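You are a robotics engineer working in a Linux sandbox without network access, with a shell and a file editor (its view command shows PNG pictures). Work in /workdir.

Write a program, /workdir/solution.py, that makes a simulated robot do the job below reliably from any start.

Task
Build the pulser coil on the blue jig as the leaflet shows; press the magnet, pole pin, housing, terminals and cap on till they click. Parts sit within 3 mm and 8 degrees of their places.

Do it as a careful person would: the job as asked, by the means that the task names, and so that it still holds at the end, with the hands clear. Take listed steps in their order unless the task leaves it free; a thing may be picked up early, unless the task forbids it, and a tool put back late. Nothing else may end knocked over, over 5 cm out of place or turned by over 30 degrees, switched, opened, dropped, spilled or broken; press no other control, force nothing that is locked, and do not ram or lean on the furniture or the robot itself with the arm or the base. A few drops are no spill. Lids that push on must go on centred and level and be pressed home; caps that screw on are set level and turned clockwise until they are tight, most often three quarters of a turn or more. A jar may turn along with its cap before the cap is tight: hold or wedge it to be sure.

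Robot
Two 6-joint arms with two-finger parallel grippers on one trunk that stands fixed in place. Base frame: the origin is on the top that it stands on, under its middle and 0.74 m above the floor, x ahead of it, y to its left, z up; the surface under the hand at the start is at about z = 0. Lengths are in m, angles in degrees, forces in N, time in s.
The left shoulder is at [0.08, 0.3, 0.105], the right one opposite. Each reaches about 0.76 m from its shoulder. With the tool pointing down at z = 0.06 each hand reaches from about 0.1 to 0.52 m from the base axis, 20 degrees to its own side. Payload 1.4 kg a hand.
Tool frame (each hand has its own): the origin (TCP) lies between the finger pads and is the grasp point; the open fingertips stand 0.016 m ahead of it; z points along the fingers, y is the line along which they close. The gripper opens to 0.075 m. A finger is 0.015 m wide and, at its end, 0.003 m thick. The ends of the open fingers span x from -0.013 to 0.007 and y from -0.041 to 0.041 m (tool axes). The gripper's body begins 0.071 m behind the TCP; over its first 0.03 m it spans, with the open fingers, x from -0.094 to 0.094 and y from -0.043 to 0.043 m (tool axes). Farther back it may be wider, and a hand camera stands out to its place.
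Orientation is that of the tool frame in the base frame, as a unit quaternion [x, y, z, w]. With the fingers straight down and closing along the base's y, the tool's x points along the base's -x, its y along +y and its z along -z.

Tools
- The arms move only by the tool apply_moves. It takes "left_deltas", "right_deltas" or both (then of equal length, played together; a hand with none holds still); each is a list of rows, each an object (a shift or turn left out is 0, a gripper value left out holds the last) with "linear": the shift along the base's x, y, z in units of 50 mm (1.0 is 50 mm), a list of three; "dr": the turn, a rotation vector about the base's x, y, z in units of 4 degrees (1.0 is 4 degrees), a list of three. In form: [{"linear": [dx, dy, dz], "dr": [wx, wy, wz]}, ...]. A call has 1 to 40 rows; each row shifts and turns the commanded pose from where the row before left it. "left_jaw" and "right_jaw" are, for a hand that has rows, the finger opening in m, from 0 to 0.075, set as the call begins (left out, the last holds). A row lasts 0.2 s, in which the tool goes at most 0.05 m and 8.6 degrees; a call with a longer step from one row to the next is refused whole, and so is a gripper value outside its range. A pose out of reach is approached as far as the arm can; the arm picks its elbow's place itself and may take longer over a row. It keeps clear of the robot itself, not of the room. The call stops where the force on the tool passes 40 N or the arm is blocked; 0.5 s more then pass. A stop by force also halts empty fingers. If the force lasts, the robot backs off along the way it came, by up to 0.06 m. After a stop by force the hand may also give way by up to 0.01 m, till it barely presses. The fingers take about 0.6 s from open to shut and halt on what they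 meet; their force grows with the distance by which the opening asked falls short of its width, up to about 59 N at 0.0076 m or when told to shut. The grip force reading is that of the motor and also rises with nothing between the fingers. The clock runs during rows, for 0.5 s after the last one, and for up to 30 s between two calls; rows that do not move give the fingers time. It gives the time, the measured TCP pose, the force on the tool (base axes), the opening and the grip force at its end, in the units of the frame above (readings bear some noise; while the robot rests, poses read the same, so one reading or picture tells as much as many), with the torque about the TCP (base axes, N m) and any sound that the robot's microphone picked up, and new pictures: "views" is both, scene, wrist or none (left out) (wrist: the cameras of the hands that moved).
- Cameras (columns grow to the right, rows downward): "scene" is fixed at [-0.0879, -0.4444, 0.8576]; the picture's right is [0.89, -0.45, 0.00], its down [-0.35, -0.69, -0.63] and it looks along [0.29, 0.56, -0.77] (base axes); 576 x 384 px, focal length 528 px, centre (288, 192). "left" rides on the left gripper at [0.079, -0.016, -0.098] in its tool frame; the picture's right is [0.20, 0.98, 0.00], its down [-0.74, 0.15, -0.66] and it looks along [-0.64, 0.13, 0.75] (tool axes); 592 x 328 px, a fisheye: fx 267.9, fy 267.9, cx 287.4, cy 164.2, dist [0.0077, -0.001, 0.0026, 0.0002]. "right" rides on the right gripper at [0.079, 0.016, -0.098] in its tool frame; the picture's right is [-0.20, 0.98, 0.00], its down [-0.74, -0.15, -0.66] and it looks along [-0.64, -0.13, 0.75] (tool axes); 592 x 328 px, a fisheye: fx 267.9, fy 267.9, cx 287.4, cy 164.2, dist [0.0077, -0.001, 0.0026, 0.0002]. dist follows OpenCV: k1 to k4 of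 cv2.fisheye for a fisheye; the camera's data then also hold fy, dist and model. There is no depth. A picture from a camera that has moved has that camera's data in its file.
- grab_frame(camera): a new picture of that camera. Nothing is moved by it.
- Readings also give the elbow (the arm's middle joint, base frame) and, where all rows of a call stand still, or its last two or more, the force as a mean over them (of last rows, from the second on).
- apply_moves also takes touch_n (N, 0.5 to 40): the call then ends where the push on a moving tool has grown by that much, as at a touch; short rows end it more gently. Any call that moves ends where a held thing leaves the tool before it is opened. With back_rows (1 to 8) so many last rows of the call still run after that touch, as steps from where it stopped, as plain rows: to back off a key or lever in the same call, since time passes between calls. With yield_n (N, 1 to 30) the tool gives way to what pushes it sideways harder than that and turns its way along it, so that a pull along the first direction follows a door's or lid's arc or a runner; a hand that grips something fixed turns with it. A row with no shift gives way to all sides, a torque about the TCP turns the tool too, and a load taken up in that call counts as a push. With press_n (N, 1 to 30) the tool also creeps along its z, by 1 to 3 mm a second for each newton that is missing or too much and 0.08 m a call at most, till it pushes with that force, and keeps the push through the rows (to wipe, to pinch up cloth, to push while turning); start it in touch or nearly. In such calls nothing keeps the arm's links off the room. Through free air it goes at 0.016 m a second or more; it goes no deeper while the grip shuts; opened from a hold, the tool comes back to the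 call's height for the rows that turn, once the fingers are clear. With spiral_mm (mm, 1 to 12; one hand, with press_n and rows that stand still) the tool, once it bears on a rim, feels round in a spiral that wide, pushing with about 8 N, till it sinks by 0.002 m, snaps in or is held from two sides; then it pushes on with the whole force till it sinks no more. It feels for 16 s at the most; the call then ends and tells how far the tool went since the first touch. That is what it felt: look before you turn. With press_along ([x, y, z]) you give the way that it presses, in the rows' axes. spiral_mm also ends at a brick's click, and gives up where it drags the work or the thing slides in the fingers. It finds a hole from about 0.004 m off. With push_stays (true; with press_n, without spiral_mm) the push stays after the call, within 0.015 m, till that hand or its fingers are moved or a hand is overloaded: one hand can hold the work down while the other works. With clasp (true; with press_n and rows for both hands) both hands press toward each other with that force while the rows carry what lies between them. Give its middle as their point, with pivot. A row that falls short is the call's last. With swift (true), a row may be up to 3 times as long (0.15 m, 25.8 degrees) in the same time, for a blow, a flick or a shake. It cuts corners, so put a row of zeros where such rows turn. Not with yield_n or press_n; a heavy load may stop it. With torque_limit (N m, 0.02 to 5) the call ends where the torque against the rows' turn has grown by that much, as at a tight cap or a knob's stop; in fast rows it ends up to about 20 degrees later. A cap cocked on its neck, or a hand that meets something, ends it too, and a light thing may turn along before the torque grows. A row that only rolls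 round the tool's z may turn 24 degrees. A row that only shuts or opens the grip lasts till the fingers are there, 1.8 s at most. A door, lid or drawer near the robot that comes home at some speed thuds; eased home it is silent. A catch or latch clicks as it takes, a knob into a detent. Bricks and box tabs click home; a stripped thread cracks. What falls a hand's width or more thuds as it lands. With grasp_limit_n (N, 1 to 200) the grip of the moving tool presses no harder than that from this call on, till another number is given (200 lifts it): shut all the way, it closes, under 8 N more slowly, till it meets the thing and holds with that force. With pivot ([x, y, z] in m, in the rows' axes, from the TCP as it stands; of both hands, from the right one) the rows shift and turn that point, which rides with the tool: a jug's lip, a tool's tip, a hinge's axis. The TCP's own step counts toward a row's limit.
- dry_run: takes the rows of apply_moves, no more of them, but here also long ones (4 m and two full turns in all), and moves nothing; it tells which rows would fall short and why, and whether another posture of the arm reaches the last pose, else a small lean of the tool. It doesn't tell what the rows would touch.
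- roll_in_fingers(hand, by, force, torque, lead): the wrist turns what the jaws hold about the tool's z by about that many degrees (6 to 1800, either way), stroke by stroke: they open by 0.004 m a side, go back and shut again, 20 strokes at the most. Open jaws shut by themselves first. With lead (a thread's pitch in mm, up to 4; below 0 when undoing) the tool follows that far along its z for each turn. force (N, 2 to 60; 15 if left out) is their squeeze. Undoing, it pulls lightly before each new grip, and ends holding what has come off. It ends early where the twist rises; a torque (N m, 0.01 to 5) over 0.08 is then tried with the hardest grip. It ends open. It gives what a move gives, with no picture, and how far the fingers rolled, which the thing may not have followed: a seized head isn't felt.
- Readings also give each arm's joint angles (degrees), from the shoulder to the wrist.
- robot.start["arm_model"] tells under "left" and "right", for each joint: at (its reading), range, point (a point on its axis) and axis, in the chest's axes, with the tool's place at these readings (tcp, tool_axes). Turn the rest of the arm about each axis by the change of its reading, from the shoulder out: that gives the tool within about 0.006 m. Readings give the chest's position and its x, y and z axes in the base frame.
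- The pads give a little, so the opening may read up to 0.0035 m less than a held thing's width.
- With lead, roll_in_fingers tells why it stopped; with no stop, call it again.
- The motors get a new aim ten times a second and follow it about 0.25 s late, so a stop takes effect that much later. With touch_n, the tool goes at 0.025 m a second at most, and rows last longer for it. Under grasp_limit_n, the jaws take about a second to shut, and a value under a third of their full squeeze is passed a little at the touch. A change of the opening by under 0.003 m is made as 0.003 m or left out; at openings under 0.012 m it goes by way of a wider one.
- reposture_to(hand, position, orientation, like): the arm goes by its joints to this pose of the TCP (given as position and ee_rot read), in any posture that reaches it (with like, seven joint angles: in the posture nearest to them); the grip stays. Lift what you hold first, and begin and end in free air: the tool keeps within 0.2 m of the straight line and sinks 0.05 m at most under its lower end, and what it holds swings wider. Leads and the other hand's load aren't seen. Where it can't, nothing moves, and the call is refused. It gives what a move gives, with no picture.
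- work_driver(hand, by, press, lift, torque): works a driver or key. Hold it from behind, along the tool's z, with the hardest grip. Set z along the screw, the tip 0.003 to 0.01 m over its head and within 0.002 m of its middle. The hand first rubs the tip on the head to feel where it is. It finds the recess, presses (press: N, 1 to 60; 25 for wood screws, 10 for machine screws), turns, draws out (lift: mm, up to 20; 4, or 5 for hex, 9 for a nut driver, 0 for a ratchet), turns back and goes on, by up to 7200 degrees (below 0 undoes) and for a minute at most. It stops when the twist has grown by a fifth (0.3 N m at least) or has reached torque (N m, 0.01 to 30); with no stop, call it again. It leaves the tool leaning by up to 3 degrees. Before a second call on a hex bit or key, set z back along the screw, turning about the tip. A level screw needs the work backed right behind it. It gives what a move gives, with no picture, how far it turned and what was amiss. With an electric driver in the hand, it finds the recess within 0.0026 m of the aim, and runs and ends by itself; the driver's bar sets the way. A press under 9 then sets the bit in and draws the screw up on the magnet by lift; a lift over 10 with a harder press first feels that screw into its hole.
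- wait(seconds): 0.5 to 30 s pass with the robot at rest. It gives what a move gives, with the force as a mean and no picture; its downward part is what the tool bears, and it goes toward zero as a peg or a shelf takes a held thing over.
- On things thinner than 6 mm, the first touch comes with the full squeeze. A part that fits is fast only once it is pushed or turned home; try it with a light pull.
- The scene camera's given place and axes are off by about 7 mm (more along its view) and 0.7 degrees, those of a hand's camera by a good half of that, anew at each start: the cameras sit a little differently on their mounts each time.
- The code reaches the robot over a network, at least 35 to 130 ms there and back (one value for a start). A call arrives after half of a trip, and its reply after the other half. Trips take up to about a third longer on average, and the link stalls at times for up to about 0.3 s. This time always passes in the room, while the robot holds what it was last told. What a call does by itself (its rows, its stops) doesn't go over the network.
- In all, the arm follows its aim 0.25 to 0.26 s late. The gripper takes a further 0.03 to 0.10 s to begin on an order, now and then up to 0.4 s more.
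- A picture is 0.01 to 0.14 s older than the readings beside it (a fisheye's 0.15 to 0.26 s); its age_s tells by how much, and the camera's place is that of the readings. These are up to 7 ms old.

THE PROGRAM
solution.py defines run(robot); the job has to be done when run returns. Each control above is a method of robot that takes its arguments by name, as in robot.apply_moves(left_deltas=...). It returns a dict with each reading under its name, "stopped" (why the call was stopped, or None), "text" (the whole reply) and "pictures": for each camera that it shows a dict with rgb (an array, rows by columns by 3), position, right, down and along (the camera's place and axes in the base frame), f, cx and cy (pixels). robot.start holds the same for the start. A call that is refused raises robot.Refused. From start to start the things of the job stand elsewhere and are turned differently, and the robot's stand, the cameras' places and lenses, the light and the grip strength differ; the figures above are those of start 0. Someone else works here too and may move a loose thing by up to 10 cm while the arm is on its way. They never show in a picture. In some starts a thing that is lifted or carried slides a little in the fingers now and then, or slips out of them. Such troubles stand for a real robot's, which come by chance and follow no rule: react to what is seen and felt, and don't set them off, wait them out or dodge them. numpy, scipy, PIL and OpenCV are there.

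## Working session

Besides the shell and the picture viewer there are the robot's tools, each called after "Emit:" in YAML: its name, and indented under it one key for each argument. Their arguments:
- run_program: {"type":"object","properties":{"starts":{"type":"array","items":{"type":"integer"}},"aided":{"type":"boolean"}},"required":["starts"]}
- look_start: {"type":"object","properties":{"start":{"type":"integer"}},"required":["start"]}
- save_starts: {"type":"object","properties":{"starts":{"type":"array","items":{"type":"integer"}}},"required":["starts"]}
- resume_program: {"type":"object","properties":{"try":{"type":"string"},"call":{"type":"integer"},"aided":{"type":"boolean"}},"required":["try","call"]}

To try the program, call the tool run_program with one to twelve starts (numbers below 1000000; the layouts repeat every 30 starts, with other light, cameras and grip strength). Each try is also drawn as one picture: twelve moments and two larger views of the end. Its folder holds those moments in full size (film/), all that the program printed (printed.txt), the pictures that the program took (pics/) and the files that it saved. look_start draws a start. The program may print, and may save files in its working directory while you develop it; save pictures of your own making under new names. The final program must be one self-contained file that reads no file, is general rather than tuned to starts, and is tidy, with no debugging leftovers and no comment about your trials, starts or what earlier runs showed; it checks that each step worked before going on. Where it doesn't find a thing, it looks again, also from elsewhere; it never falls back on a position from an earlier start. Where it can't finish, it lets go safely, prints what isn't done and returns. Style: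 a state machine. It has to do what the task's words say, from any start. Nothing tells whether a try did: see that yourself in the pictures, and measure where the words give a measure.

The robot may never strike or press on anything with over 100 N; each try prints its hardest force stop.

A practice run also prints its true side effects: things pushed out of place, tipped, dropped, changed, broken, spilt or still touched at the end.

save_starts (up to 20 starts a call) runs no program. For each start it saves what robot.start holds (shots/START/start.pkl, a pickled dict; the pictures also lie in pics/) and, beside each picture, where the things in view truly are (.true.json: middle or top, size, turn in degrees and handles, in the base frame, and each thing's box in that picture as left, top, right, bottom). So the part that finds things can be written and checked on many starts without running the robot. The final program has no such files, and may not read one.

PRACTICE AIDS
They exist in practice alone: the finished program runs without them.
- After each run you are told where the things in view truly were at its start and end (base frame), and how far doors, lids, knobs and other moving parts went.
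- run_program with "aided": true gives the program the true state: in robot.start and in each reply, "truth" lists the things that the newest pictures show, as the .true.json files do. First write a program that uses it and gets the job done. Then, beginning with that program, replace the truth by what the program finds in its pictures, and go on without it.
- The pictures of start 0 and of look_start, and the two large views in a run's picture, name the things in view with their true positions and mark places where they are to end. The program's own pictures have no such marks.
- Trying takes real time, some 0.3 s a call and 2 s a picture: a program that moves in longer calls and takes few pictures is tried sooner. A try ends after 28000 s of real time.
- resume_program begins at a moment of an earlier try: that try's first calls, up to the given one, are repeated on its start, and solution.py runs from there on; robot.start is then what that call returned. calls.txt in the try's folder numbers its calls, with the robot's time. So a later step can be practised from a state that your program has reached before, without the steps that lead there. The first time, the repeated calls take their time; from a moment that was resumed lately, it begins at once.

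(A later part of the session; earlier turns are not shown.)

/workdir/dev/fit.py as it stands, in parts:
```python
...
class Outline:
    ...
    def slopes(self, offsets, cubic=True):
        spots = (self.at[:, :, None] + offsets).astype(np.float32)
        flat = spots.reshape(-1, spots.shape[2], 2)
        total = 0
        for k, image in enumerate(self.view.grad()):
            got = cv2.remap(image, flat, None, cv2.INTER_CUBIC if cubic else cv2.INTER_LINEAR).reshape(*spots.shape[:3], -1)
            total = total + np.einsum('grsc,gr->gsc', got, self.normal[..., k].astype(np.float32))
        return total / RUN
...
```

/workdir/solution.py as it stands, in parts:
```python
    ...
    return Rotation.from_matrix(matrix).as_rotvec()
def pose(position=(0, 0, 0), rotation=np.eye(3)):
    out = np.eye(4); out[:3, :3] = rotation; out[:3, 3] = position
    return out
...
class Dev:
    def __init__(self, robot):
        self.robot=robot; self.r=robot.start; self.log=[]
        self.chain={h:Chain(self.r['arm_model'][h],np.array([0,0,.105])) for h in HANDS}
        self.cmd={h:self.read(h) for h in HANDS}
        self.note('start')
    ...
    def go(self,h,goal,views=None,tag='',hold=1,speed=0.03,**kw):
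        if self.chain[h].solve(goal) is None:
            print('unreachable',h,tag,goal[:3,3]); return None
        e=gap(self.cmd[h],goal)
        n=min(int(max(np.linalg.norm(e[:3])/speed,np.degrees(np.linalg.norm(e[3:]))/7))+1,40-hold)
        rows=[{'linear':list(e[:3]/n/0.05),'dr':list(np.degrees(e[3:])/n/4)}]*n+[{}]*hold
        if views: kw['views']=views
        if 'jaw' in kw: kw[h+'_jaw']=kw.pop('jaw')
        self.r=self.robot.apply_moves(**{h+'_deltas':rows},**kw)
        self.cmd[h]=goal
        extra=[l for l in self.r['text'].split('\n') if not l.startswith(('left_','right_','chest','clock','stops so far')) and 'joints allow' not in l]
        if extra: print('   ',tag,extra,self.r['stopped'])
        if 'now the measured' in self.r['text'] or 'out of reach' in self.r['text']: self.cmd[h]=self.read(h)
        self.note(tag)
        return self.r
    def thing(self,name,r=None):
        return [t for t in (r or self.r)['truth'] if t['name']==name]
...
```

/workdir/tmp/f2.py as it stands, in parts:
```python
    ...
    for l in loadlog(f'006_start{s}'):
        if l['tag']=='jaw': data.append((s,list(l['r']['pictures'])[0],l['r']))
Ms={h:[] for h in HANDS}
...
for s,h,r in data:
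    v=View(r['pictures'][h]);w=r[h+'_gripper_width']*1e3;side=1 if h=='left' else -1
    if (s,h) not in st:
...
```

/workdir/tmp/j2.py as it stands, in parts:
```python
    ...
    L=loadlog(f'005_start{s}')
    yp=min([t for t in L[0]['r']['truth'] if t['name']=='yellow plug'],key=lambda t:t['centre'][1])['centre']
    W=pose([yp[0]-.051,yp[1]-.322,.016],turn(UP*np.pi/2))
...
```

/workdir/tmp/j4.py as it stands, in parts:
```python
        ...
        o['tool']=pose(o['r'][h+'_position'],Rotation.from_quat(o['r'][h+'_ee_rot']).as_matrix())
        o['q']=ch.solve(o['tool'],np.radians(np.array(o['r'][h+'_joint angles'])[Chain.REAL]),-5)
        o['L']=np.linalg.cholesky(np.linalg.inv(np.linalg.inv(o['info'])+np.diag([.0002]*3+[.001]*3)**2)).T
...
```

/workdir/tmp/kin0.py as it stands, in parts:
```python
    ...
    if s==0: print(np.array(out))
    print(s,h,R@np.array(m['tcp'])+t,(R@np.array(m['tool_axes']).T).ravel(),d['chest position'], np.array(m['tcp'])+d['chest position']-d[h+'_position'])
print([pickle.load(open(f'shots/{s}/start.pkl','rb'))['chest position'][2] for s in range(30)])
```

View /workdir/tmp/a.png

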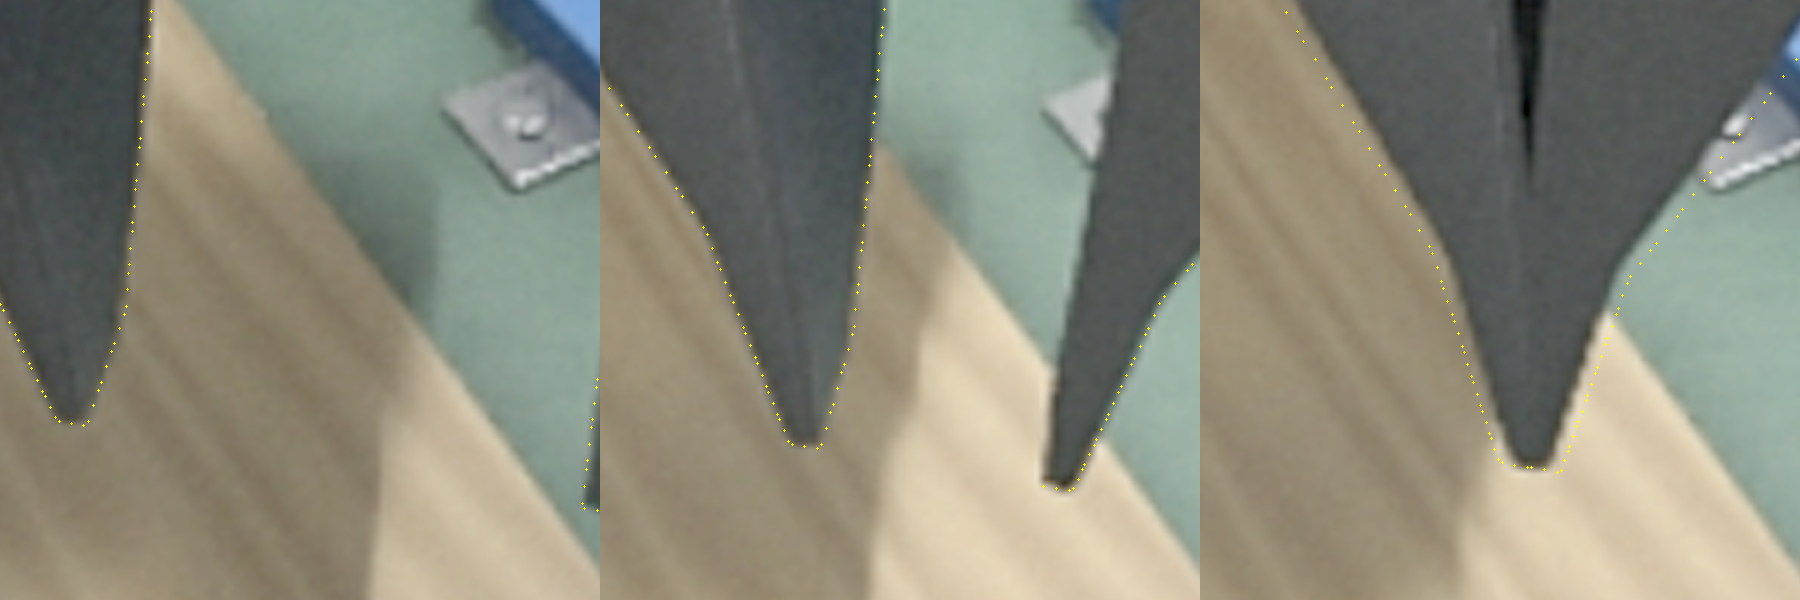

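```bash
mkdir -p /workdir/src; cd /workdir
cat > src/a_geometry.py <<'E'
"""Build the pulser coil on the blue jig.

The leaflet's order is: bracket, magnet, pole pin, bobbin, housing, two terminals, cap.
Every thing is known by its shape. The edges of these shapes are fitted to the pictures, and
one Kalman filter turns the fits into the true places of the hands, the jig and the parts.
A state machine (class Job, at the end) takes each part from the bench to its seat.
"""
from dataclasses import dataclass
from functools import cached_property, lru_cache
from itertools import product

import cv2
import numpy as np
from scipy.linalg import block_diag
from scipy.spatial import ConvexHull
from scipy.spatial.transform import Rotation

MM = 0.001
DEG = np.pi / 180
AHEAD, ACROSS, UP = np.eye(3)


# ------------------------------------------------------------------------------- geometry

def unit(v):
    return v / np.maximum(np.linalg.norm(v, axis=-1, keepdims=True), 1e-12)


def norm(v):
    return np.linalg.norm(v, axis=-1)


def turn(vector):
    return cv2.Rodrigues(np.array(vector, float))[0]


def turn_vector(matrix):
    return Rotation.from_matrix(matrix).as_rotvec()


def turn_between(a, b):
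    """The least turn that takes direction a to direction b, as a rotation vector."""
    axis = np.cross(a, b)
    return unit(axis) * np.arctan2(norm(axis), np.dot(a, b))


def bearing(v):
    return np.arctan2(v[1], v[0])


def pose(position=(0, 0, 0), rotation=np.eye(3)):
    out = np.eye(4)
    out[:3, :3], out[:3, 3] = rotation, position
    return out


def inverse(a):
    return pose(-a[:3, :3].T @ a[:3, 3], a[:3, :3].T)


def apply(a, points):
    return np.asarray(points) @ a[:3, :3].T + a[:3, 3]


def gap(a, b):
    """The shift and the turn (six numbers) that take pose a to pose b."""
    return np.concatenate([b[:3, 3] - a[:3, 3], turn_vector(b[:3, :3] @ a[:3, :3].T)])


def shifted(a, step):
    """Pose a after a shift (three numbers) or a shift and a turn about its origin (six)."""
    rotation = a[:3, :3] if len(step) == 3 else turn(step[3:]) @ a[:3, :3]
    return pose(a[:3, 3] + step[:3], rotation)


def hand_pose(position, heading, lean=0.0):
    """Fingers down, the camera facing along heading, the fingertips leaning that way by lean."""
    return pose(position, turn(UP * heading) @ turn(ACROSS * (np.pi - lean)))


def spread(shift_mm, turn_deg):
    """Standard deviations of a pose; each argument is one number or three."""
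    return np.r_[np.broadcast_to(shift_mm, 3) * MM, np.broadcast_to(turn_deg, 3) * DEG]


class Chain:
    """The kinematics of one arm."""

    MOVING = [0, 1, 3, 4, 5, 6]

    def __init__(self, model, chest):
        at, limits, points, axes = (np.array(model[key], float)[self.MOVING]
                                    for key in ("at", "range", "point", "axis"))
        self.rest, self.limits = at * DEG, limits * DEG
        self.points, self.axes = points + chest, unit(axes)
        self.foot = self.points[0] * [1, 1, 0]
        self.tool = pose(np.add(model["tcp"], chest),
                         turn(turn_vector(np.transpose(model["tool_axes"]))))

    def links(self, joints):
        frames = [np.eye(4)]
        for point, axis, angle in zip(self.points, self.axes, joints - self.rest):
            rotation = turn(axis * angle)
            frames.append(frames[-1] @ pose(point - rotation @ point, rotation))
        return np.array(frames[1:])

    def forward(self, joints):
        return self.links(joints)[-1] @ self.tool

    def solve(self, goal, seed=None):
        """Joint angles for a tool pose, regardless of the joints' ranges; None if out of reach."""
        if seed is None:
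            out = bearing(goal[:3, 3] - self.foot)
            roll = (bearing(goal[:3, 1]) - out + np.pi / 2) % (2 * np.pi) - np.pi
            seed = [out * np.sign(self.axes[0, 2]), *self.rest[1:5], roll * np.sign(self.axes[5, 2])]
        joints = np.array(seed, float)
        for _ in range(16):
            frames = self.links(joints)
            tool = frames[-1] @ self.tool
            error = gap(tool, goal)
            if np.abs(error).max() < 1e-6:
                return joints
            axes = np.einsum("nij,nj->ni", frames[:, :3, :3], self.axes)
            points = np.einsum("nij,nj->ni", frames[:, :3, :3], self.points) + frames[:, :3, 3]
            rates = np.hstack([np.cross(axes, tool[:3, 3] - points), axes])
            step = np.linalg.solve(rates @ rates.T + 1e-6 * np.eye(6), rates @ error)
            joints += step * min(1, 0.5 / np.abs(step).max())
        return None

    def room(self, joints):
        """How far the joints are from their nearest end; below zero if beyond it."""
        if joints is None:
            return -1.0
        return min((joints - self.limits[:, 0]).min(), (self.limits[:, 1] - joints).min(),
                   (joints[2] - 25 * DEG) / 3)


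E
cat > src/b_vision.py <<'E'
# --------------------------------------------------------------------- pictures and shapes

RUN = 5  # edge samples that are judged together


class View:
    """One picture, with its lens and the camera's pose."""

    def __init__(self, picture):
        self.rgb = np.asarray(picture["rgb"], np.float32)
        self.focal = np.array([picture["f"], picture.get("fy", picture["f"])])
        self.centre = np.array([picture["cx"], picture["cy"]]) - 0.5
        self.fisheye = np.r_[picture["dist"][::-1], 1] if picture.get("model") == "fisheye" else None
        axes = np.transpose([picture["right"], picture["down"], picture["along"]])
        self.pose = pose(picture["position"], turn(turn_vector(axes)))
        self.blockers = []

    @cached_property
    def slopes(self):
        return image_slopes(self.rgb, 0.6)

    @cached_property
    def soft_slopes(self):
        return image_slopes(self.rgb, 1.2)

    def pixels(self, local):
        """Pixels of points in the camera's frame."""
        if self.fisheye is None:
            return local[..., :2] / local[..., 2:] * self.focal + self.centre
        off = np.maximum(norm(local[..., :2])[..., None], 1e-9)
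        angle = np.arctan2(off, local[..., 2:])
        radius = angle * np.polyval(self.fisheye, angle ** 2)
        return local[..., :2] / off * radius * self.focal + self.centre

    def project(self, points):
        return self.pixels(apply(inverse(self.pose), points))

    def shows(self, pixels):
        inside = ((pixels > 3) & (pixels < np.array(self.rgb.shape[1::-1]) - 4)).all(-1)
        return inside & (self.fisheye is None or norm(pixels - self.centre) < 1.04 * self.focal[0])

    def rays(self, pixels):
        flat = (np.asarray(pixels, float) - self.centre) / self.focal
        off = np.maximum(norm(flat)[..., None], 1e-9)
        angle = np.arctan(off)
        if self.fisheye is not None:
            for _ in range(4):
                angle = off / np.polyval(self.fisheye, angle ** 2)
        return np.concatenate([flat / off * np.sin(angle), np.cos(angle)], -1) @ self.pose[:3, :3].T

    def on_level(self, pixels, height):
        """Where the rays of these pixels meet a level plane."""
        rays = self.rays(pixels)
        return self.pose[:3, 3] + rays * (height - self.pose[2, 3]) / np.minimum(rays[..., 2:], -0.01)


def image_slopes(image, blur):
    smooth = cv2.GaussianBlur(image, (0, 0), blur)
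    return [cv2.Sobel(smooth, -1, dx, 1 - dx, ksize=1) / 2 for dx in (1, 0)]


class Shape:
    """A rigid thing: convex solids and the edges that a camera can see of it. Sizes are in mm,
    heights count from its foot, and its origin lies at half its height."""

    def __init__(self, height=0.0, pitch=2.5):
        self.height, self.pitch = height * MM, pitch
        self.solids = []
        self.points = self.steps = self.outward = np.zeros((0, RUN, 3))
        self.radius = np.zeros(0)
        self.creased = np.zeros(0, bool)

    def _metres(self, corners):
        return np.asarray(corners, float) * MM - UP * self.height / 2

    def _wire(self, corners, radius, outward, creased=True):
        def runs(a):
            return ((a[1:] + a[:-1]) / 2).reshape(-1, RUN, 3)
        corners = self._metres(corners)
        count = len(corners) // RUN
        self.points = np.r_[self.points, runs(corners)]
        self.steps = np.r_[self.steps, np.diff(corners, axis=0).reshape(-1, RUN, 3)]
        self.outward = np.r_[self.outward, unit(runs(np.broadcast_to(outward, corners.shape)))]
        self.radius = np.r_[self.radius, np.full(count, radius * MM)]
        self.creased = np.r_[self.creased, np.full(count, creased)]
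        return self

    def line(self, a, b, radius=0.0, outward=(0, 0, 0), creased=True):
        count = max(1, round(norm(np.subtract(b, a)) / self.pitch))
        return self._wire(np.linspace(a, b, count * RUN + 1), radius, outward, creased)

    def circle(self, width, z, x=0.0, bevel=0.0, facing=1):
        angle = np.linspace(0, 2 * np.pi, max(6, round(np.pi * width / self.pitch)) * RUN + 1)
        out = np.c_[np.cos(angle), np.sin(angle), 0 * angle]
        return self._wire(out * (width / 2 - bevel) + [x, 0, z - facing * bevel], bevel, out + facing * UP)

    def solid(self, corners):
        planes = ConvexHull(self._metres(corners)).equations
        planes = planes[np.unique(planes.round(6), axis=0, return_index=True)[1]]
        self.solids.append(planes + [0, 0, 0, 0.03 * MM])
        return self

    def block(self, length, width, low, high, x=0.0, bevel=0.0, creased=True):
        signs = np.array(list(product((-1, 1), repeat=3)))
        middle, half = np.array([x, 0, (low + high) / 2]), np.array([length, width, high - low]) / 2
        for p, q in product(signs, signs):
            if (q - p).sum() == 2 and (q >= p).all():
                self.line(middle + p * (half - bevel), middle + q * (half - bevel), bevel, p + q, creased)
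        return self.solid(middle + signs * (half - 0.3 * bevel))

    def drum(self, width, low, high, x=0.0, bevel=0.0):
        self.circle(width, low, x, bevel, -1).circle(width, high, x, bevel)
        for side in (-1, 1):
            self.line((x, 0, low + bevel), (x, 0, high - bevel), side * width / 2)
        radius, levels = width / 2 - 0.3 * bevel, (low + 0.3 * bevel, high - 0.3 * bevel)
        return self.solid([(x + radius * np.cos(a), radius * np.sin(a), z)
                           for a in np.arange(16) * np.pi / 8 for z in levels])

    def contour(self, eye):
        """The edges as seen from eye, and which of them can show at all. A rounded edge shows
        where the line of sight grazes it, or else as a crease."""
        side = unit(np.cross(self.steps, self.points - eye))
        lean = (side * self.outward).sum(-1, keepdims=True)
        crease = (np.abs(lean) < 0.707) & self.outward.any(-1, keepdims=True)
        way = np.where(crease, self.outward, np.where(lean < 0, -side, side))
        return self.points + way * self.radius[:, None, None], self.creased[:, None] | ~crease[..., 0]

    def hides(self, eye, points, margin=0.0):
        hidden = np.zeros(points.shape[:-1], bool)
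        for planes in self.solids:
            rate = (points - eye) @ planes[:, :3].T + 1e-12
            cross = (margin - planes[:, :3] @ eye - planes[:, 3]) / rate
            enter = np.where(rate < 0, cross, 0).max(-1)
            hidden |= enter < np.where(rate > 0, cross, 1).min(-1, initial=1)
        return hidden


class Outline:
    """The visible edges of a shape at a place in a camera's frame."""

    def __init__(self, view, shape, place, blockers):
        eye = inverse(place)[:3, 3]
        points, seen = shape.contour(eye)
        seen &= ~shape.hides(eye, points)
        whole = seen.all(1).sum()
        local = apply(place, points)
        for other, where, margin in blockers:
            back = inverse(where)
            seen[seen] = ~other.hides(back[:3, 3], apply(back, local[seen]), margin)
        at = view.pixels(local)
        keep = (seen & view.shows(at)).all(1)
        self.view, self.points, self.at = view, points[keep], at[keep]
        self.share = keep.sum() / whole
        along = view.pixels(apply(place, self.points + shape.steps[keep] / 100)) - self.at
        self.length = norm(along).sum(1) * 100
        self.normal = unit(along[..., ::-1] * [1, -1]).astype(np.float32)

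    def contrast(self, slopes, offsets, method):
        """The colour step across each run of edge samples, at each offset."""
        spots = (self.at[:, :, None] + offsets).astype(np.float32)
        flat = spots.reshape(-1, spots.shape[2], 2)
        total = sum(np.einsum("grsc,gr->gsc",
                              cv2.remap(image, flat, None, method).reshape(*spots.shape[:3], -1),
                              self.normal[..., k]) for k, image in enumerate(slopes))
        return np.sqrt(np.einsum("gsc,gsc->gs", total, total)) / RUN

    def nearest_edges(self, reach):
        """For each run: how many pixels away the picture has an edge, and how strong it is."""
        far = np.ceil(reach * 2.5 + 0.5)
        steps = np.arange(-far, far + 0.1, 0.5)
        power = self.contrast(self.view.slopes, self.normal[:, :, None] * steps[:, None], cv2.INTER_CUBIC)
        a, b, c = power[:, :-2], power[:, 1:-1], power[:, 2:]
        merit = ((b >= a) & (b > c)) * np.sqrt(b) * np.exp(-0.5 * (steps[1:-1] / reach) ** 2)
        best = np.arange(len(merit)), merit.argmax(1)
        a, b, c, found = a[best], b[best], c[best], merit[best] > 0
        offset = steps[1:-1][best[1]] + 0.25 * (a - c) / np.minimum(a - 2 * b + c, -1e-6)
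        return offset * found, b * found

    def rates(self, place, ways):
        """By how many pixels each run moves across itself for each way of moving the shape."""
        moved = np.array([apply(shifted(place, way * 1e-4), self.points) for way in ways])
        return ((self.view.pixels(moved) - self.at) * self.normal).sum(-1).mean(-1).T * 1e4

    def sweep(self, slopes, shifts):
        """How well the outline lies on edges when it is slid over the picture."""
        power = self.contrast(slopes, shifts, cv2.INTER_LINEAR)
        return self.length @ (power / (power + 6)) / self.length.sum()


@dataclass
class Match:
    """A shape fitted to a picture."""

    place: np.ndarray
    certainty: np.ndarray  # information matrix, in units of the expected spread
    score: float  # share of the visible outline that lies on edges
    share: float  # share of the outline that is visible
    surprise: float  # squared distance from the expected place, in standard deviations

    @property
    def merit(self):
        return self.score - 0.002 * self.surprise


def refine(view, shape, expected, ways, start, blockers, reaches=(2, 1.4, 1, 0.8, 0.8)):
    """Pull a shape's outline onto the nearest edges. The rows of ways span its expected spread."""
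    place = start
    for reach in reaches:
        outline = Outline(view, shape, place, blockers)
        if len(outline.at) < 5:
            return None
        offset, power = outline.nearest_edges(reach)
        rates = outline.rates(place, ways)
        off = np.linalg.solve(ways.T, gap(expected, place))
        crisp = power ** 2 / (power ** 2 + 25)
        step = np.zeros(6)
        for scale in (1.0, 0.8, 0.7):
            agree = crisp / (1 + ((offset - rates @ step) / (scale * reach)) ** 2) ** 1.5
            weight = agree * np.minimum(outline.length / 6, 1.5) / 0.35 ** 2
            certainty = rates.T @ (rates * weight[:, None])
            step = np.linalg.solve(certainty + np.eye(6), rates.T @ (weight * offset) - off)
        place = shifted(place, step @ ways)
    score = outline.length @ agree / outline.length.sum()
    return Match(place, certainty, score, outline.share, ((off + step) ** 2).sum())


def match(view, shape, expected, ways, blockers, slopes=None):
    """Find a shape near where it is expected: slide some likely outlines over the picture and
    refine the best of them. None if it isn't in view."""
    outline = Outline(view, shape, expected, blockers)
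    if len(outline.at) < 5:
        return None
    middle = outline.points.mean((0, 1))
    spot = view.pixels(apply(expected, middle))
    slide = np.array([view.pixels(apply(shifted(expected, way * 1e-4), middle)) - spot for way in ways]) * 1e4
    undo = np.linalg.pinv(slide)
    reach = np.clip(3 * norm(slide.T).max(), 3, 50)
    steps = np.linspace(-reach, reach, 2 * int(min(reach, 8 + reach / 3)) + 1)
    shifts = np.array(list(product(steps, steps)))
    shifts = shifts[norm(shifts) <= reach]

    # The other ways change the outline's form; those that matter are tried in steps.
    reform = np.eye(6) - slide @ undo
    _, sizes, mixes = np.linalg.svd(outline.rates(expected, reform @ ways), full_matrices=False)
    counts = np.minimum(sizes[:3] / np.sqrt(len(outline.at)), (3, 1, 1)).astype(int)
    starts = []
    for amounts in product(*(np.arange(-n, n + 1) * 2 / (n + 0.5) for n in counts)):
        mix = np.array(amounts) @ mixes[:3] @ reform
        outline = Outline(view, shape, shifted(expected, mix @ ways), blockers)
        if len(outline.at) >= 5:
            offs = mix + shifts @ undo
            scores = outline.sweep(slopes or view.soft_slopes, shifts) - 0.002 * (offs ** 2).sum(1)
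            starts.append((scores.max(), shifted(expected, offs[scores.argmax()] @ ways)))
    starts = [start for _, start in sorted(starts, key=lambda s: -s[0])[:3]]
    reaches = (3, 2.4) * (len(starts) > 1) + (1.8, 1.4, 1, 0.8, 0.8)
    found = [refine(view, shape, expected, ways, start, blockers, reaches) for start in starts]
    found.append(refine(view, shape, expected, ways, expected, blockers))
    return max(filter(None, found), key=lambda m: m.merit, default=None)


E
cat > src/c_things.py <<'E'
# ------------------------------------------------------------------------------ the things

JIG_TOP = 16 * MM
BOARD_TOP = 9 * MM
FINGERTIP = np.array([[6.3, 0, 15.0], [-6.9, 0, 14.2]]) * MM  # its two corners, in tool axes


def jig_shape():
    shape = Shape(pitch=4).block(102.4, 62.6, -16, 0, bevel=0.9, creased=False)
    return shape


def bracket_shape():
    shape = Shape(12).block(82, 17.5, 0, 2).block(45.1, 29.1, 2, 7, bevel=0.6)
    shape.drum(20.5, 7, 12).circle(15, 12)
    for end in (-1, 1):
        shape.circle(6.2, 2, end * 34.1).block(7, 23.4, 6.4, 12, end * 16.2, bevel=0.6)
    return shape


@lru_cache(maxsize=32)
def finger_shape(opening):
    """Both fingers in tool axes, at an opening in mm."""
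    shape = Shape(pitch=4)
    for side in (-1, 1):
        def corners(*points):
            return [(x, side * (opening / 2 - 0.1 + out), z) for x, out, z in points]
        edge = corners((-41, 1.65, -25), (-6.9, 0, 14.2), (6.3, 0, 15), (6.3, 2.9, 15),
                       (6.5, 7.6, -12.1), (6.5, 17.6, -36))
        for a, b in zip(edge, edge[1:]):
            shape.line(a, b)
        shape.solid(edge[:5] + corners((6.5, 0, -25), (-30, 7, -12)))
        shape.solid(corners((6.5, 0, -12.1), (6.5, 7.6, -12.1), (-29, 1.7, -12.1), (-29, 7, -12.1),
                            (6.5, 2, -62), (6.5, 28, -62), (-72, 3.5, -62), (-72, 20, -62)))
    return shape.solid(list(product((-94, 7), (-66, 66), (-100, -58))))


@dataclass(frozen=True)
class Kind:
    """A kind of part. Lengths are in m."""

    name: str
    shape: Shape
    size: tuple  # length and width where the fingers hold it
    bare: float  # how much of it stays below the fingertips
    seat: float  # height of its foot above the jig, once it is home
    travel: float  # how far it slides from the rim of its seat until it is home
    clicks: bool

    @property
    def height(self):
        return self.shape.height

    @property
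    def round(self):
        return self.size[0] == self.size[1]


def part_kind(name, shape, size, bare, seat, travel, clicks=True):
    return Kind(name, shape, tuple(np.broadcast_to(size, 2) * MM), bare * MM, seat * MM, travel * MM, clicks)


BRACKET = part_kind("bracket", bracket_shape(), (45, 29), 2.3, 0, 7, clicks=False)
MAGNET = part_kind("magnet", Shape(10).drum(14, 0, 10, bevel=0.6), 14, 5.3, 7, 5)
PIN = part_kind("pole pin", Shape(25).drum(14, 0, 3).drum(6.9, 3, 24).circle(5.1, 25), 7, 9, 17, 0)
BOBBIN = part_kind("bobbin", Shape(13).drum(22, 0, 0.8).drum(19.2, 0.8, 12.2).drum(22, 12.2, 13).circle(7.5, 13),
                   22, 1.5, 20, 22, clicks=False)
HOUSING = part_kind("housing", Shape(30.4).block(45, 29, 0, 30.4).circle(8.1, 30.4)
                    .circle(4.1, 30.4, -15.5).circle(4.1, 30.4, 15.5), (45, 29), 15, 7, 26)
TERMINAL = part_kind("terminal", Shape(25).drum(10.8, 7, 18, bevel=0.5).drum(3.5, 0, 8, bevel=1)
                     .drum(3.3, 17, 25, bevel=1), 11, 9, 30.4, 7)
CAP = part_kind("cap", Shape(12.2).drum(14, 0, 12.2, bevel=0.5), 14, 4, 37.4, 4.6)

# The leaflet's steps: a kind of part, and where it goes along the jig.
STEPS = [(BRACKET, 0), (MAGNET, 0), (PIN, 0), (BOBBIN, 0), (HOUSING, 0),
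         (TERMINAL, 15.5 * MM), (TERMINAL, -15.5 * MM), (CAP, 0)]


E
cat > src/d_belief.py <<'E'
# ------------------------------------------------------------------- where things truly are

class Belief:
    """A Kalman filter over named groups of six small unknowns."""

    def __init__(self):
        self.slots, self.scales = {}, {}
        self.mean, self.cov = np.zeros(0), np.zeros((0, 0))

    def __getitem__(self, key):
        return self.mean[self.slots[key]]

    def reset(self, key, scale):
        if key not in self.slots:
            self.slots[key] = np.arange(6) + len(self.mean)
            self.mean, self.cov = np.r_[self.mean, np.zeros(6)], block_diag(self.cov, np.zeros((6, 6)))
        self.scales[key] = scale
        self.fade(key, 0.0)

    def fade(self, key, keep):
        """Forget part of what is known of a group."""
        slot, keep = self.slots[key], np.broadcast_to(keep, 6)
        self.mean[slot] *= keep
        self.cov[slot] *= keep[:, None]
        self.cov[:, slot] *= keep
        self.loosen(key, self.scales[key] * np.sqrt(1 - keep ** 2))

    def loosen(self, key, scale):
        self.cov[self.slots[key], self.slots[key]] += scale ** 2

    def rates(self, where, keys):
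        """How the pose where() changes with the unknowns of these groups."""
        now, rates = where(), np.zeros((6, len(self.mean)))
        for index in np.concatenate([self.slots[key] for key in set(keys)]):
            self.mean[index] += 1e-6
            rates[:, index] = gap(now, where()) * 1e6
            self.mean[index] -= 1e-6
        return rates

    def correct(self, rates, before, after, change):
        """Take in that a quantity with these rates went from covariance before to after."""
        gain = np.linalg.solve(before, rates @ self.cov).T
        self.mean += gain @ change
        self.cov -= gain @ (before - after) @ gain.T
        self.cov = (self.cov + self.cov.T) / 2

    def measure(self, rates, error, scale):
        before = rates @ self.cov @ rates.T + np.diag(np.square(scale))
        self.correct(rates, before, 0 * before, error)


class Thing:
    """Something whose pose is known more or less, in the room or on a carrier."""

    def __init__(self, belief, place, scale, shape=None, carrier=None, kind=None):
        self.belief, self.shape, self.kind = belief, shape, kind
        self.put(place, scale, carrier)

    def put(self, place, scale, carrier=None):
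        self.place, self.carrier = place, carrier
        self.belief.reset(self, scale)

    @property
    def keys(self):
        return [self] + (self.carrier.keys if self.carrier else [])

    def local(self):
        return shifted(self.place, self.belief[self])

    def pose(self):
        return self.carrier.pose() @ self.local() if self.carrier else self.local()


E
cat > src/e_arm.py <<'E'
# -------------------------------------------------------------------------------- the arms

class Setback(Exception):
    """A step didn't work out."""


class Link:
    """The robot, its latest reply and the clicks that it has heard."""

    def __init__(self, robot):
        self.robot, self.reply, self.clicks = robot, robot.start, 0

    def call(self, control, **arguments):
        try:
            reply = getattr(self.robot, control)(**arguments)
        except self.robot.Refused as refusal:
            raise Setback(f"the robot refused: {refusal}") from refusal
        self.clicks += "click" in reply["text"]
        if control == "apply_moves":
            self.reply = reply
        return reply


class Arm:
    """One arm. Its methods take and give true poses; only aim and reading are the motors' own."""

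    PLAY = np.array([0.15, 0.04, 0.04, 0.2, 0.15, 0.15]) * DEG

    def __init__(self, name, link, belief):
        self.name, self.link, self.belief = name, link, belief
        self.chain = Chain(link.reply["arm_model"][name], np.array(link.reply["chest position"]))
        self.side = np.sign(self.chain.foot[1])
        self.keys = self.offsets, self.play, self.bend = [(name, k) for k in ("offsets", "play", "bend")]
        belief.reset(self.offsets, np.array([1.2, 1.0, 1.2, 2.5, 1.2, 3.0]) * DEG)
        belief.reset(self.play, self.PLAY)
        belief.reset(self.bend, spread(1.5, 0.4))
        self.aim = self.reading
        self.joints = self.chain.solve(self.reading)
        mount = inverse(self.reading) @ View(link.reply["pictures"][name]).pose
        self.camera = Thing(belief, mount, spread(3.2, 0.25), carrier=self)
        self.fingers = Thing(belief, np.eye(4), spread(0.01, 0.01), self.finger_shape(), self)
        self.held = None

    def value(self, what):
        return np.array(self.link.reply[f"{self.name}_{what}"])

    @property
    def reading(self):
        return pose(self.value("position"), Rotation.from_quat(self.value("ee_rot")).as_matrix())

    @property
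    def opening(self):
        return float(self.value("gripper_width"))

    @property
    def force(self):
        return self.value("ft_force")

    def finger_shape(self):
        return finger_shape(round(self.opening / MM, 1))

    def pose(self):
        joints = self.joints + self.belief[self.offsets] + self.belief[self.play]
        return shifted(self.chain.forward(joints), self.belief[self.bend])

    def motor_joints(self, goal):
        joints = self.chain.solve(shifted(goal, -self.belief[self.bend]))
        return None if joints is None else joints - self.belief[self.offsets] - self.belief[self.play]

    def room(self, goal):
        return self.chain.room(self.motor_joints(goal))

    def within_reach(self, goal):
        """The goal, leaning away from the shoulder as little as the joints need."""
        axis = np.cross(unit((goal[:3, 3] - self.chain.foot) * [1, 1, 0]), UP)
        for lean in np.arange(0, 60, 2) * DEG:
            leaning = shifted(goal, np.r_[0, 0, 0, axis * lean])
            if self.room(leaning) > 2.5 * DEG:
                return leaning
        raise Setback(f"the {self.name} hand can't reach {goal[:3, 3].round(3)}")

    def aim_for(self, goal):
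        joints = self.motor_joints(goal)
        if self.chain.room(joints) < 0:
            raise Setback(f"the {self.name} hand can't reach {goal[:3, 3].round(3)}")
        return self.chain.forward(joints)

    def rows(self, aims, pace):
        """The steps that lead through these aims, at most pace a row."""
        steps, last = [], self.aim
        for aim in aims:
            step = gap(last, aim)
            count = int(max(norm(step[:3]) / pace, norm(step[3:]) / (8 * DEG))) + 1
            steps += [step / count] * count
            last = aim
        return steps

    def deltas(self, steps):
        return {f"{self.name}_deltas": [{"linear": (s[:3] / 0.05).tolist(), "dr": (s[3:] / (4 * DEG)).tolist()}
                                        for s in steps]}

    def send(self, aims, pace=0.03, rest=0, jaw=None, **options):
        """Lead the motors through these aims. False if the arm was stopped on the way."""
        steps = self.rows(aims, pace) + [np.zeros(6)] * rest
        if jaw is not None:
            options[f"{self.name}_jaw"] = float(np.clip(jaw, 0, 0.075))
        for first in range(0, len(steps), 40):
            before = self.reading
            reply = self.link.call("apply_moves", **self.deltas(steps[first:first + 40]), **options)
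            self.note_motion(before)
            if reply["stopped"] or "out of reach" in reply["text"] or "now the measured" in reply["text"]:
                self.aim = self.reading
                return False
        self.aim = aims[-1] if aims else self.aim
        return True

    def note_motion(self, before):
        """The farther the joints went, the less still holds of their play and the links' bend."""
        joints = self.chain.solve(self.reading, self.value("joint angles")[Chain.MOVING] * DEG)
        moved = gap(before, self.reading)
        way = norm(moved[:3]) + 0.15 * norm(moved[3:])
        self.belief.fade(self.play, np.exp(-0.005 - way / 0.06 - np.abs(joints - self.joints) / (1.5 * DEG)))
        self.belief.fade(self.bend, np.exp(-way / 0.5))
        self.joints = joints
        self.fingers.shape = self.finger_shape()

    def move(self, goals, **options):
        if not self.send([self.aim_for(goal) for goal in goals], **options):
            raise Setback(f"the {self.name} arm was stopped on its way")

    def nudge(self, step, **options):
        return self.send([shifted(self.aim, step)], **options)

    def settle(self, goal, within, tries=6):
        """Creep up to a nearby goal against the joints' friction."""
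        for _ in range(tries):
            error = gap(self.pose(), goal)
            if norm(error[:3] * [1, 1, 0.5]) < within and norm(error[3:]) < 0.8 * DEG:
                return
            self.nudge(error * np.repeat([0.8, 0.5], 3), pace=0.004)

    def set_jaw(self, opening, **options):
        self.send([], rest=3, jaw=opening, **options)

    def route(self, goal, height):
        """Poses that lead straight up, round the shoulder at this height, and down to the goal."""
        def polar(a):
            out = (a[:3, 3] - self.chain.foot)[:2]
            twist = turn_vector(hand_pose(0 * UP, bearing(out))[:3, :3].T @ a[:3, :3])
            return np.r_[bearing(out), norm(out), a[2, 3], twist]

        def cartesian(p):
            position = self.chain.foot + [p[1] * np.cos(p[0]), p[1] * np.sin(p[0]), p[2]]
            return hand_pose(position, p[0]) @ pose(rotation=turn(p[3:]))

        corners = np.array([polar(a) for a in (self.pose(), self.pose(), goal, goal)])
        corners[1:3, 2] = np.maximum(corners[1:3, 2], height)
        poses = []
        for a, b in zip(corners, corners[1:]):
            count = int(np.ceil(norm((b - a) * [0.3, 1, 1, 0.2, 0.2, 0.2]) / 0.026))
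            poses += [cartesian(p) for p in np.linspace(a, b, count + 1)[1:]]
        return [self.within_reach(a) for a in poses[:-1]] + [goal]

    def may_pass(self, goals):
        """Whether the robot's own check lets the arm go this way."""
        aims = [self.aim] + [self.aim_for(goal) for goal in goals[::-1][::len(goals) // 40 + 1][::-1]]
        reply = self.link.call("dry_run", **self.deltas([gap(a, b) for a, b in zip(aims, aims[1:])]))
        return "short by" not in reply["text"]


E
cat > src/f_cell.py <<'E'
# --------------------------------------------------------------------------- the workplace

class Cell:
    """The robot at its bench, and all that it knows of both."""

    def __init__(self, robot):
        self.link, self.belief = Link(robot), Belief()
        self.arms = [Arm(name, self.link, self.belief) for name in ("right", "left")]
        self.jig = None
        self.built = []

    def photo(self, arm):
        view = View(self.link.call("grab_frame", camera=arm.name)["pictures"][arm.name])
        view.pose = arm.camera.pose()
        view.blockers = [(arm.fingers.shape, inverse(arm.camera.local()), 0.8 * MM)]
        return view

    def sight(self, arm, view, thing, least=0.4, slopes=None):
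        """Look for a thing in a hand's new picture and, if it is there, learn from it."""
        def where():
            return inverse(arm.camera.pose()) @ thing.pose()

        expected = where()
        rates = self.belief.rates(where, arm.camera.keys + thing.keys)
        ray, size = expected[:3, 3], np.ptp(thing.shape.points, axis=(0, 1)).max()
        blur = norm(ray) / view.focal[0] * 0.15
        noise = block_diag(np.eye(3) * blur ** 2 + np.outer(ray, ray) * (2.5 * blur / size) ** 2,
                           np.eye(3) * (4 * blur / size) ** 2)
        before = rates @ self.belief.cov @ rates.T + noise
        ways = np.linalg.cholesky(before).T
        back = inverse(arm.camera.pose())
        others = [t for t in (self.jig, arm.held, *self.built) if t and t is not thing]
        blockers = [(t.shape, back @ t.pose(), 0.6 * MM if t is arm.held else -0.3 * MM) for t in others]
        found = match(view, thing.shape, expected, ways,
                      [] if thing is arm.fingers else blockers + view.blockers, slopes)
        if not found or found.score < least or found.surprise > 60:
            return None
        after = ways.T @ np.linalg.solve(found.certainty + np.eye(6), ways)
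        self.belief.correct(rates, before, after, gap(expected, found.place))
        view.pose = arm.camera.pose()
        return found

    def go(self, arm, goal, height=0.1, **options):
        arm.move(arm.route(goal, height), rest=1, **options)

    def park(self, arm):
        self.go(arm, arm.within_reach(hand_pose(arm.chain.foot + [0.24, 0, 0.13], 0)), 0.13)


def blueness(view):
    logs = np.log(cv2.GaussianBlur(view.rgb, (0, 0), 1.0) + 8)
    return np.clip(logs[..., 2] - logs[..., :2].mean(-1), 0, 0.5)


E
cat > dev/hooks.py <<'E'
import pickle, time, traceback, zlib
np.set_printoptions(precision=2, suppress=True, linewidth=170)
U = np.r_[[1e3] * 3, [57.3] * 3]
class Recorder:
    def __init__(self, robot):
        self.robot, self.start, self.Refused = robot, robot.start, robot.Refused
        self.log = [('start', {}, dict(robot.start))]; self.truth = robot.start.get('truth'); self.n = 0
    def __getattr__(self, name):
        def f(**kw):
            r = getattr(self.robot, name)(**kw)
            self.log.append((name, kw, dict(r))); self.n += 1
            if r.get('truth') and r.get('pictures'): self.truth = r['truth']
            extra = [l for l in r['text'].split('\n') if not l.startswith(('left_', 'right_', 'chest', 'clock', 'stops so far', 'pictures')) and 'joints allow' not in l]
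            if extra and (name != 'dry_run' or 'short by' in r['text']) and name != 'grab_frame': dbg('    ##', name, ' | '.join(extra)[:300])
            return r
        return f
class Replay:
    class Refused(Exception): pass
    class End(BaseException): pass
    def __init__(self, path):
        self.log = pickle.load(open(path, 'rb')); self.start = self.log[0][2]; self.i = 0
    def __getattr__(self, name):
        def f(**kw):
            self.i += 1
            if self.i >= len(self.log) or self.log[self.i][0] != name: raise Replay.End(f'{self.i} {name}')
            return self.log[self.i][2]
        return f
REC = None; LINES = []; SHOTS = []
def dbg(*a):
    LINES.append(f'[{REC.n}] ' + ' '.join(f'{x:.2f}' if isinstance(x, float) else str(x) for x in a))
def crop(im, c, half, zoom, flip=True, gamma=1.0):
    M = np.array([[1 / zoom, 0, c[0] - half], [0, 1 / zoom, c[1] - half]])
    o = cv2.warpAffine(im.astype(np.uint8), M, (int(round(2 * half * zoom)),) * 2, flags=cv2.INTER_CUBIC | cv2.WARP_INVERSE_MAP)[..., ::-1]
    if gamma != 1: o = (255 * (o / 255.) ** gamma).astype(np.uint8)
    return np.ascontiguousarray(o[::-1, ::-1] if flip else o)
NAMES = {'bracket': 'coil bracket', 'magnet': 'round magnet', 'pole pin': 'pole pin', 'bobbin': 'wound bobbin', 'housing': 'coil housing', 'terminal': 'green terminal', 'cap': 'red pole cap'}
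def truth_of(kind, near):
    c = [t for t in REC.truth or [] if t['name'] == NAMES[kind.name]]
    return min(c, key=lambda t: norm(t['centre'] - near)) if c else None
_match = match
def match(view, shape, expected, ways, blockers, *a, **k):
    m = _match(view, shape, expected, ways, blockers, *a, **k)
    view.last = (m, expected, blockers)
    return m
_photo = Cell.photo
def photo(self, arm):
    v = _photo(self, arm); v.n = REC.n
    return v
Cell.photo = photo
_sight = Cell.sight
def sight(self, arm, view, thing, *a, **k):
    r = _sight(self, arm, view, thing, *a, **k)
    m, e, bl = view.last
    name = thing.kind.name if thing.kind else 'jig' if thing is self.jig else 'fingers'
    if m:
        s = ''
        if thing.kind:
            p = thing.pose(); t = truth_of(thing.kind, p[:3, 3])
            s = f' at {(p[:3, 3] * 1e3).round(1)} tilt {np.degrees(np.arccos(np.clip(p[2, 2],-1,1))):.1f}' + (f" true {np.array(t['centre']) * 1e3} {t['tilt']}" if t else '')
        dbg(f'  {arm.name[0]} see', name, 'ok' if r else 'NO', f'sc {m.score:.2f} sh {m.share:.2f} su {m.surprise:.0f}', (gap(view.pose @ e, view.pose @ m.place) * U).round(1), s)
        SHOTS.append((REC.n, getattr(view, 'n', 0), arm.name, name, bool(r), m.score, Outline(view, thing.shape, m.place, bl).at.astype(np.float32), m.place))
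    else: dbg(f'  {arm.name[0]} see', name, 'out of view')
    return r
Cell.sight = sight
def dev_run(robot, body):
    global REC
    REC = Recorder(robot); t0 = time.time()
    try: body(REC)
    except Exception: dbg(traceback.format_exc()); print(LINES[-1][-300:])
    finally:
        dbg(f'real {time.time() - t0:.0f} s cpu {time.process_time():.0f}')
        if not isinstance(robot, Replay): pickle.dump(REC.log, open('log.pkl', 'wb'))
        pickle.dump(SHOTS, open('shots.pkl', 'wb')); open('dbg.txt', 'w').write('\n'.join(LINES) + '\n')
E
cat > dev/e3.py <<'E'
def grip_of(kind, yaw, lean):
    g = hand_pose((0, 0, 0), yaw, lean)
    tips = apply(g, FINGERTIP)
    low = tips[tips[:, 2].argmin()]
    mid = tips.mean(0); w = min(1, abs(lean) / (40 * DEG))
    c = mid * (1 - w) + low * w
    return shifted(g, np.r_[-c[:2], kind.bare - kind.height / 2 - low[2]])

def calibrate(c, arm):
    jig = c.jig.pose()[:3, 3]; az = bearing(jig - arm.chain.foot)
    for k, (dh, lean, z) in enumerate(((0, 10, .115), (-45, -10, .075), (-30, 25, .08), (45, 22, .11), (40, -5, .07))):
        hd = az - arm.side * dh * DEG
        back = (z - .03) * np.tan((lean + 8) * DEG) - .02
        p = np.r_[jig[:2] - back * np.array([np.cos(hd), np.sin(hd)]), z]
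        c.go(arm, arm.within_reach(hand_pose(p, hd, lean * DEG)), .14 if k == 0 else 0)
        v = c.photo(arm)
        c.sight(arm, v, arm.fingers)
        c.sight(arm, v, c.jig, .5, image_slopes(blueness(v) * 200, 1.5))
    dbg('offsets', c.belief[arm.offsets] / DEG, 'mount', c.belief[arm.camera] * U, 'jig', c.jig.pose()[:3, 3] * 1e3, bearing(c.jig.pose()[:3, 0]) / DEG)

def body(robot):
    c = Cell(robot); T = robot.start['truth']
    yp = min([t for t in T if t['name'] == 'yellow plug'], key=lambda t: t['centre'][1])['centre']
    c.jig = Thing(c.belief, pose([yp[0] - .057, yp[1] - .322, JIG_TOP], turn(UP * np.pi / 2)), spread((6, 6, .3), (.05, .05, .7)), jig_shape())
    for arm in c.arms:
        calibrate(c, arm); c.park(arm)
    used = []; last = None
    for kind, along in STEPS:
        t = [t for t in T if t['name'] == NAMES[kind.name] and t not in used][0]; used.append(t)
        part = Thing(c.belief, pose(t['centre'], turn(UP * t['yaw'] * DEG)), spread((4, 4, .5), (.2, .2, .01 if kind.round else 2)), kind.shape, kind=kind)
        def seat():
            ref = [b for b in c.built if b.kind is (HOUSING if kind in (TERMINAL, CAP) else PIN if kind is BOBBIN else BRACKET)]
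            s = (ref[0] if ref else c.jig).pose() @ pose([along, 0, 0])
            return pose([*s[:2, 3], c.jig.pose()[2, 3] + kind.seat + kind.height / 2], turn(UP * bearing((ref[0] if kind is HOUSING else c.jig).pose()[:3, 0])))
        opts = []
        for arm in c.arms:
            for lean in (0, 10, 20):
                for yaw in range(0, 360, 30 if kind.round else 180):
                    G = grip_of(kind, yaw * DEG, lean * DEG); g = part.pose() @ G
                    if min(arm.room(g), arm.room(shifted(g, UP * .04))) < 4 * DEG: continue
                    P = grip_of(kind, 0 if arm.side < 0 else np.pi, lean * DEG)
                    if arm.room(shifted(seat() @ P, UP * (kind.travel + .015))) < 3 * DEG: continue
                    q = arm.motor_joints(g)
                    opts.append((lean / 10 + abs(q[5]) + 5 * norm(g[:3, 3] - arm.chain.foot), arm, G, P, lean))
        _, arm, G, P, lean = min(opts, key=lambda o: o[0])
        dbg('=====', kind.name, arm.name, lean)
        if last and last is not arm: c.park(last)
        last = arm
        top = kind.height - kind.bare
        c.go(arm, shifted(part.pose() @ G, UP * (top + .02)), .11, jaw=kind.size[1] + .025)
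        c.sight(arm, c.photo(arm), part, .3)
        arm.move([shifted(part.pose() @ G, UP * .005)], pace=.01)
        c.sight(arm, c.photo(arm), part, .3)
        arm.settle(part.pose() @ G, .0005)
        c.sight(arm, c.photo(arm), part, .3)
        arm.settle(part.pose() @ G, .0005)
        dbg('grasp err', gap(arm.pose(), part.pose() @ G) * U, arm.force)
        rel = inverse(arm.pose()) @ part.pose()
        arm.send([], rest=7, jaw=0, grasp_limit_n=35)
        dbg('gripped', arm.opening * 1e3, arm.value('gripper_force'))
        ideal = inverse(G); e = gap(ideal, rel) * [1, 0, 1, 0, 1, 0]
        part.put(shifted(inverse(P), e), spread((.8, .3, .8), (.7, 2, .7)), arm); arm.held = part
        arm.move([shifted(arm.pose(), UP * .02)], pace=.008)
        c.sight(arm, c.photo(arm), part, .3)
        def goal(h):
            return shifted(seat(), UP * h) @ inverse(part.local())
        def look():
            v = c.photo(arm); c.sight(arm, v, part, .3); c.sight(arm, v, c.jig)
            for b in c.built:
                if b.kind in (BRACKET, HOUSING) or b is c.built[-1]: c.sight(arm, v, b, .3)
        def state(tag): dbg(tag, 'off', (gap(seat(), part.pose()) * U).round(1), 'F', arm.force, 'lag', (gap(arm.reading, arm.aim) * U).round(1), 'w', arm.opening * 1e3)
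        c.go(arm, goal(kind.travel + .014), min(.115, goal(kind.travel + .03)[2, 3])); look(); state('hover')
        arm.move([goal(kind.travel + .003)], pace=.005); look(); state('near')
        for k in range(3):
            arm.settle(goal(kind.travel + .002), .00025); look(); state('near')
            if norm(gap(seat(), part.pose())[:2]) < .0004: break
        clicks = c.link.clicks; f0 = arm.force[2]
        for k in range(50):
            e = gap(part.pose(), seat()); h = -e[2]
            load = arm.force[2] - f0
            dz = .003 if .009 < h < kind.travel - .003 or load > 5 else .001
            ok = arm.nudge(np.r_[e[:2] * (.6 if load < 3 and h > kind.travel - .002 else 0), -dz], pace=.002); state('down')
            if c.link.clicks > clicks or not ok or arm.force[2] - f0 > (28 if kind.clicks and h < .003 else 6): break
        look(); state('end')
        arm.send([shifted(arm.aim, gap(arm.aim, arm.reading) * .8)], pace=.003); state('eased')
        arm.set_jaw(kind.size[1] + .008)
        part.put(seat(), spread((.7, .7, .7), (1, 1, .01 if kind.round else 1))); arm.held = None; c.built.append(part)
        arm.move([arm.within_reach(shifted(arm.pose(), UP * .025))], pace=.008); look()
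        print(kind.name, arm.name, lean, 'clicks', c.link.clicks - clicks, (gap(seat(), part.pose()) * U).round(1))
    c.park(arm)

def run(robot): dev_run(robot, body)
E
cat src/[a-f]_*.py dev/hooks.py dev/e3.py > solution.py; python3 -c "import solution"
```

```text
(no output)
```

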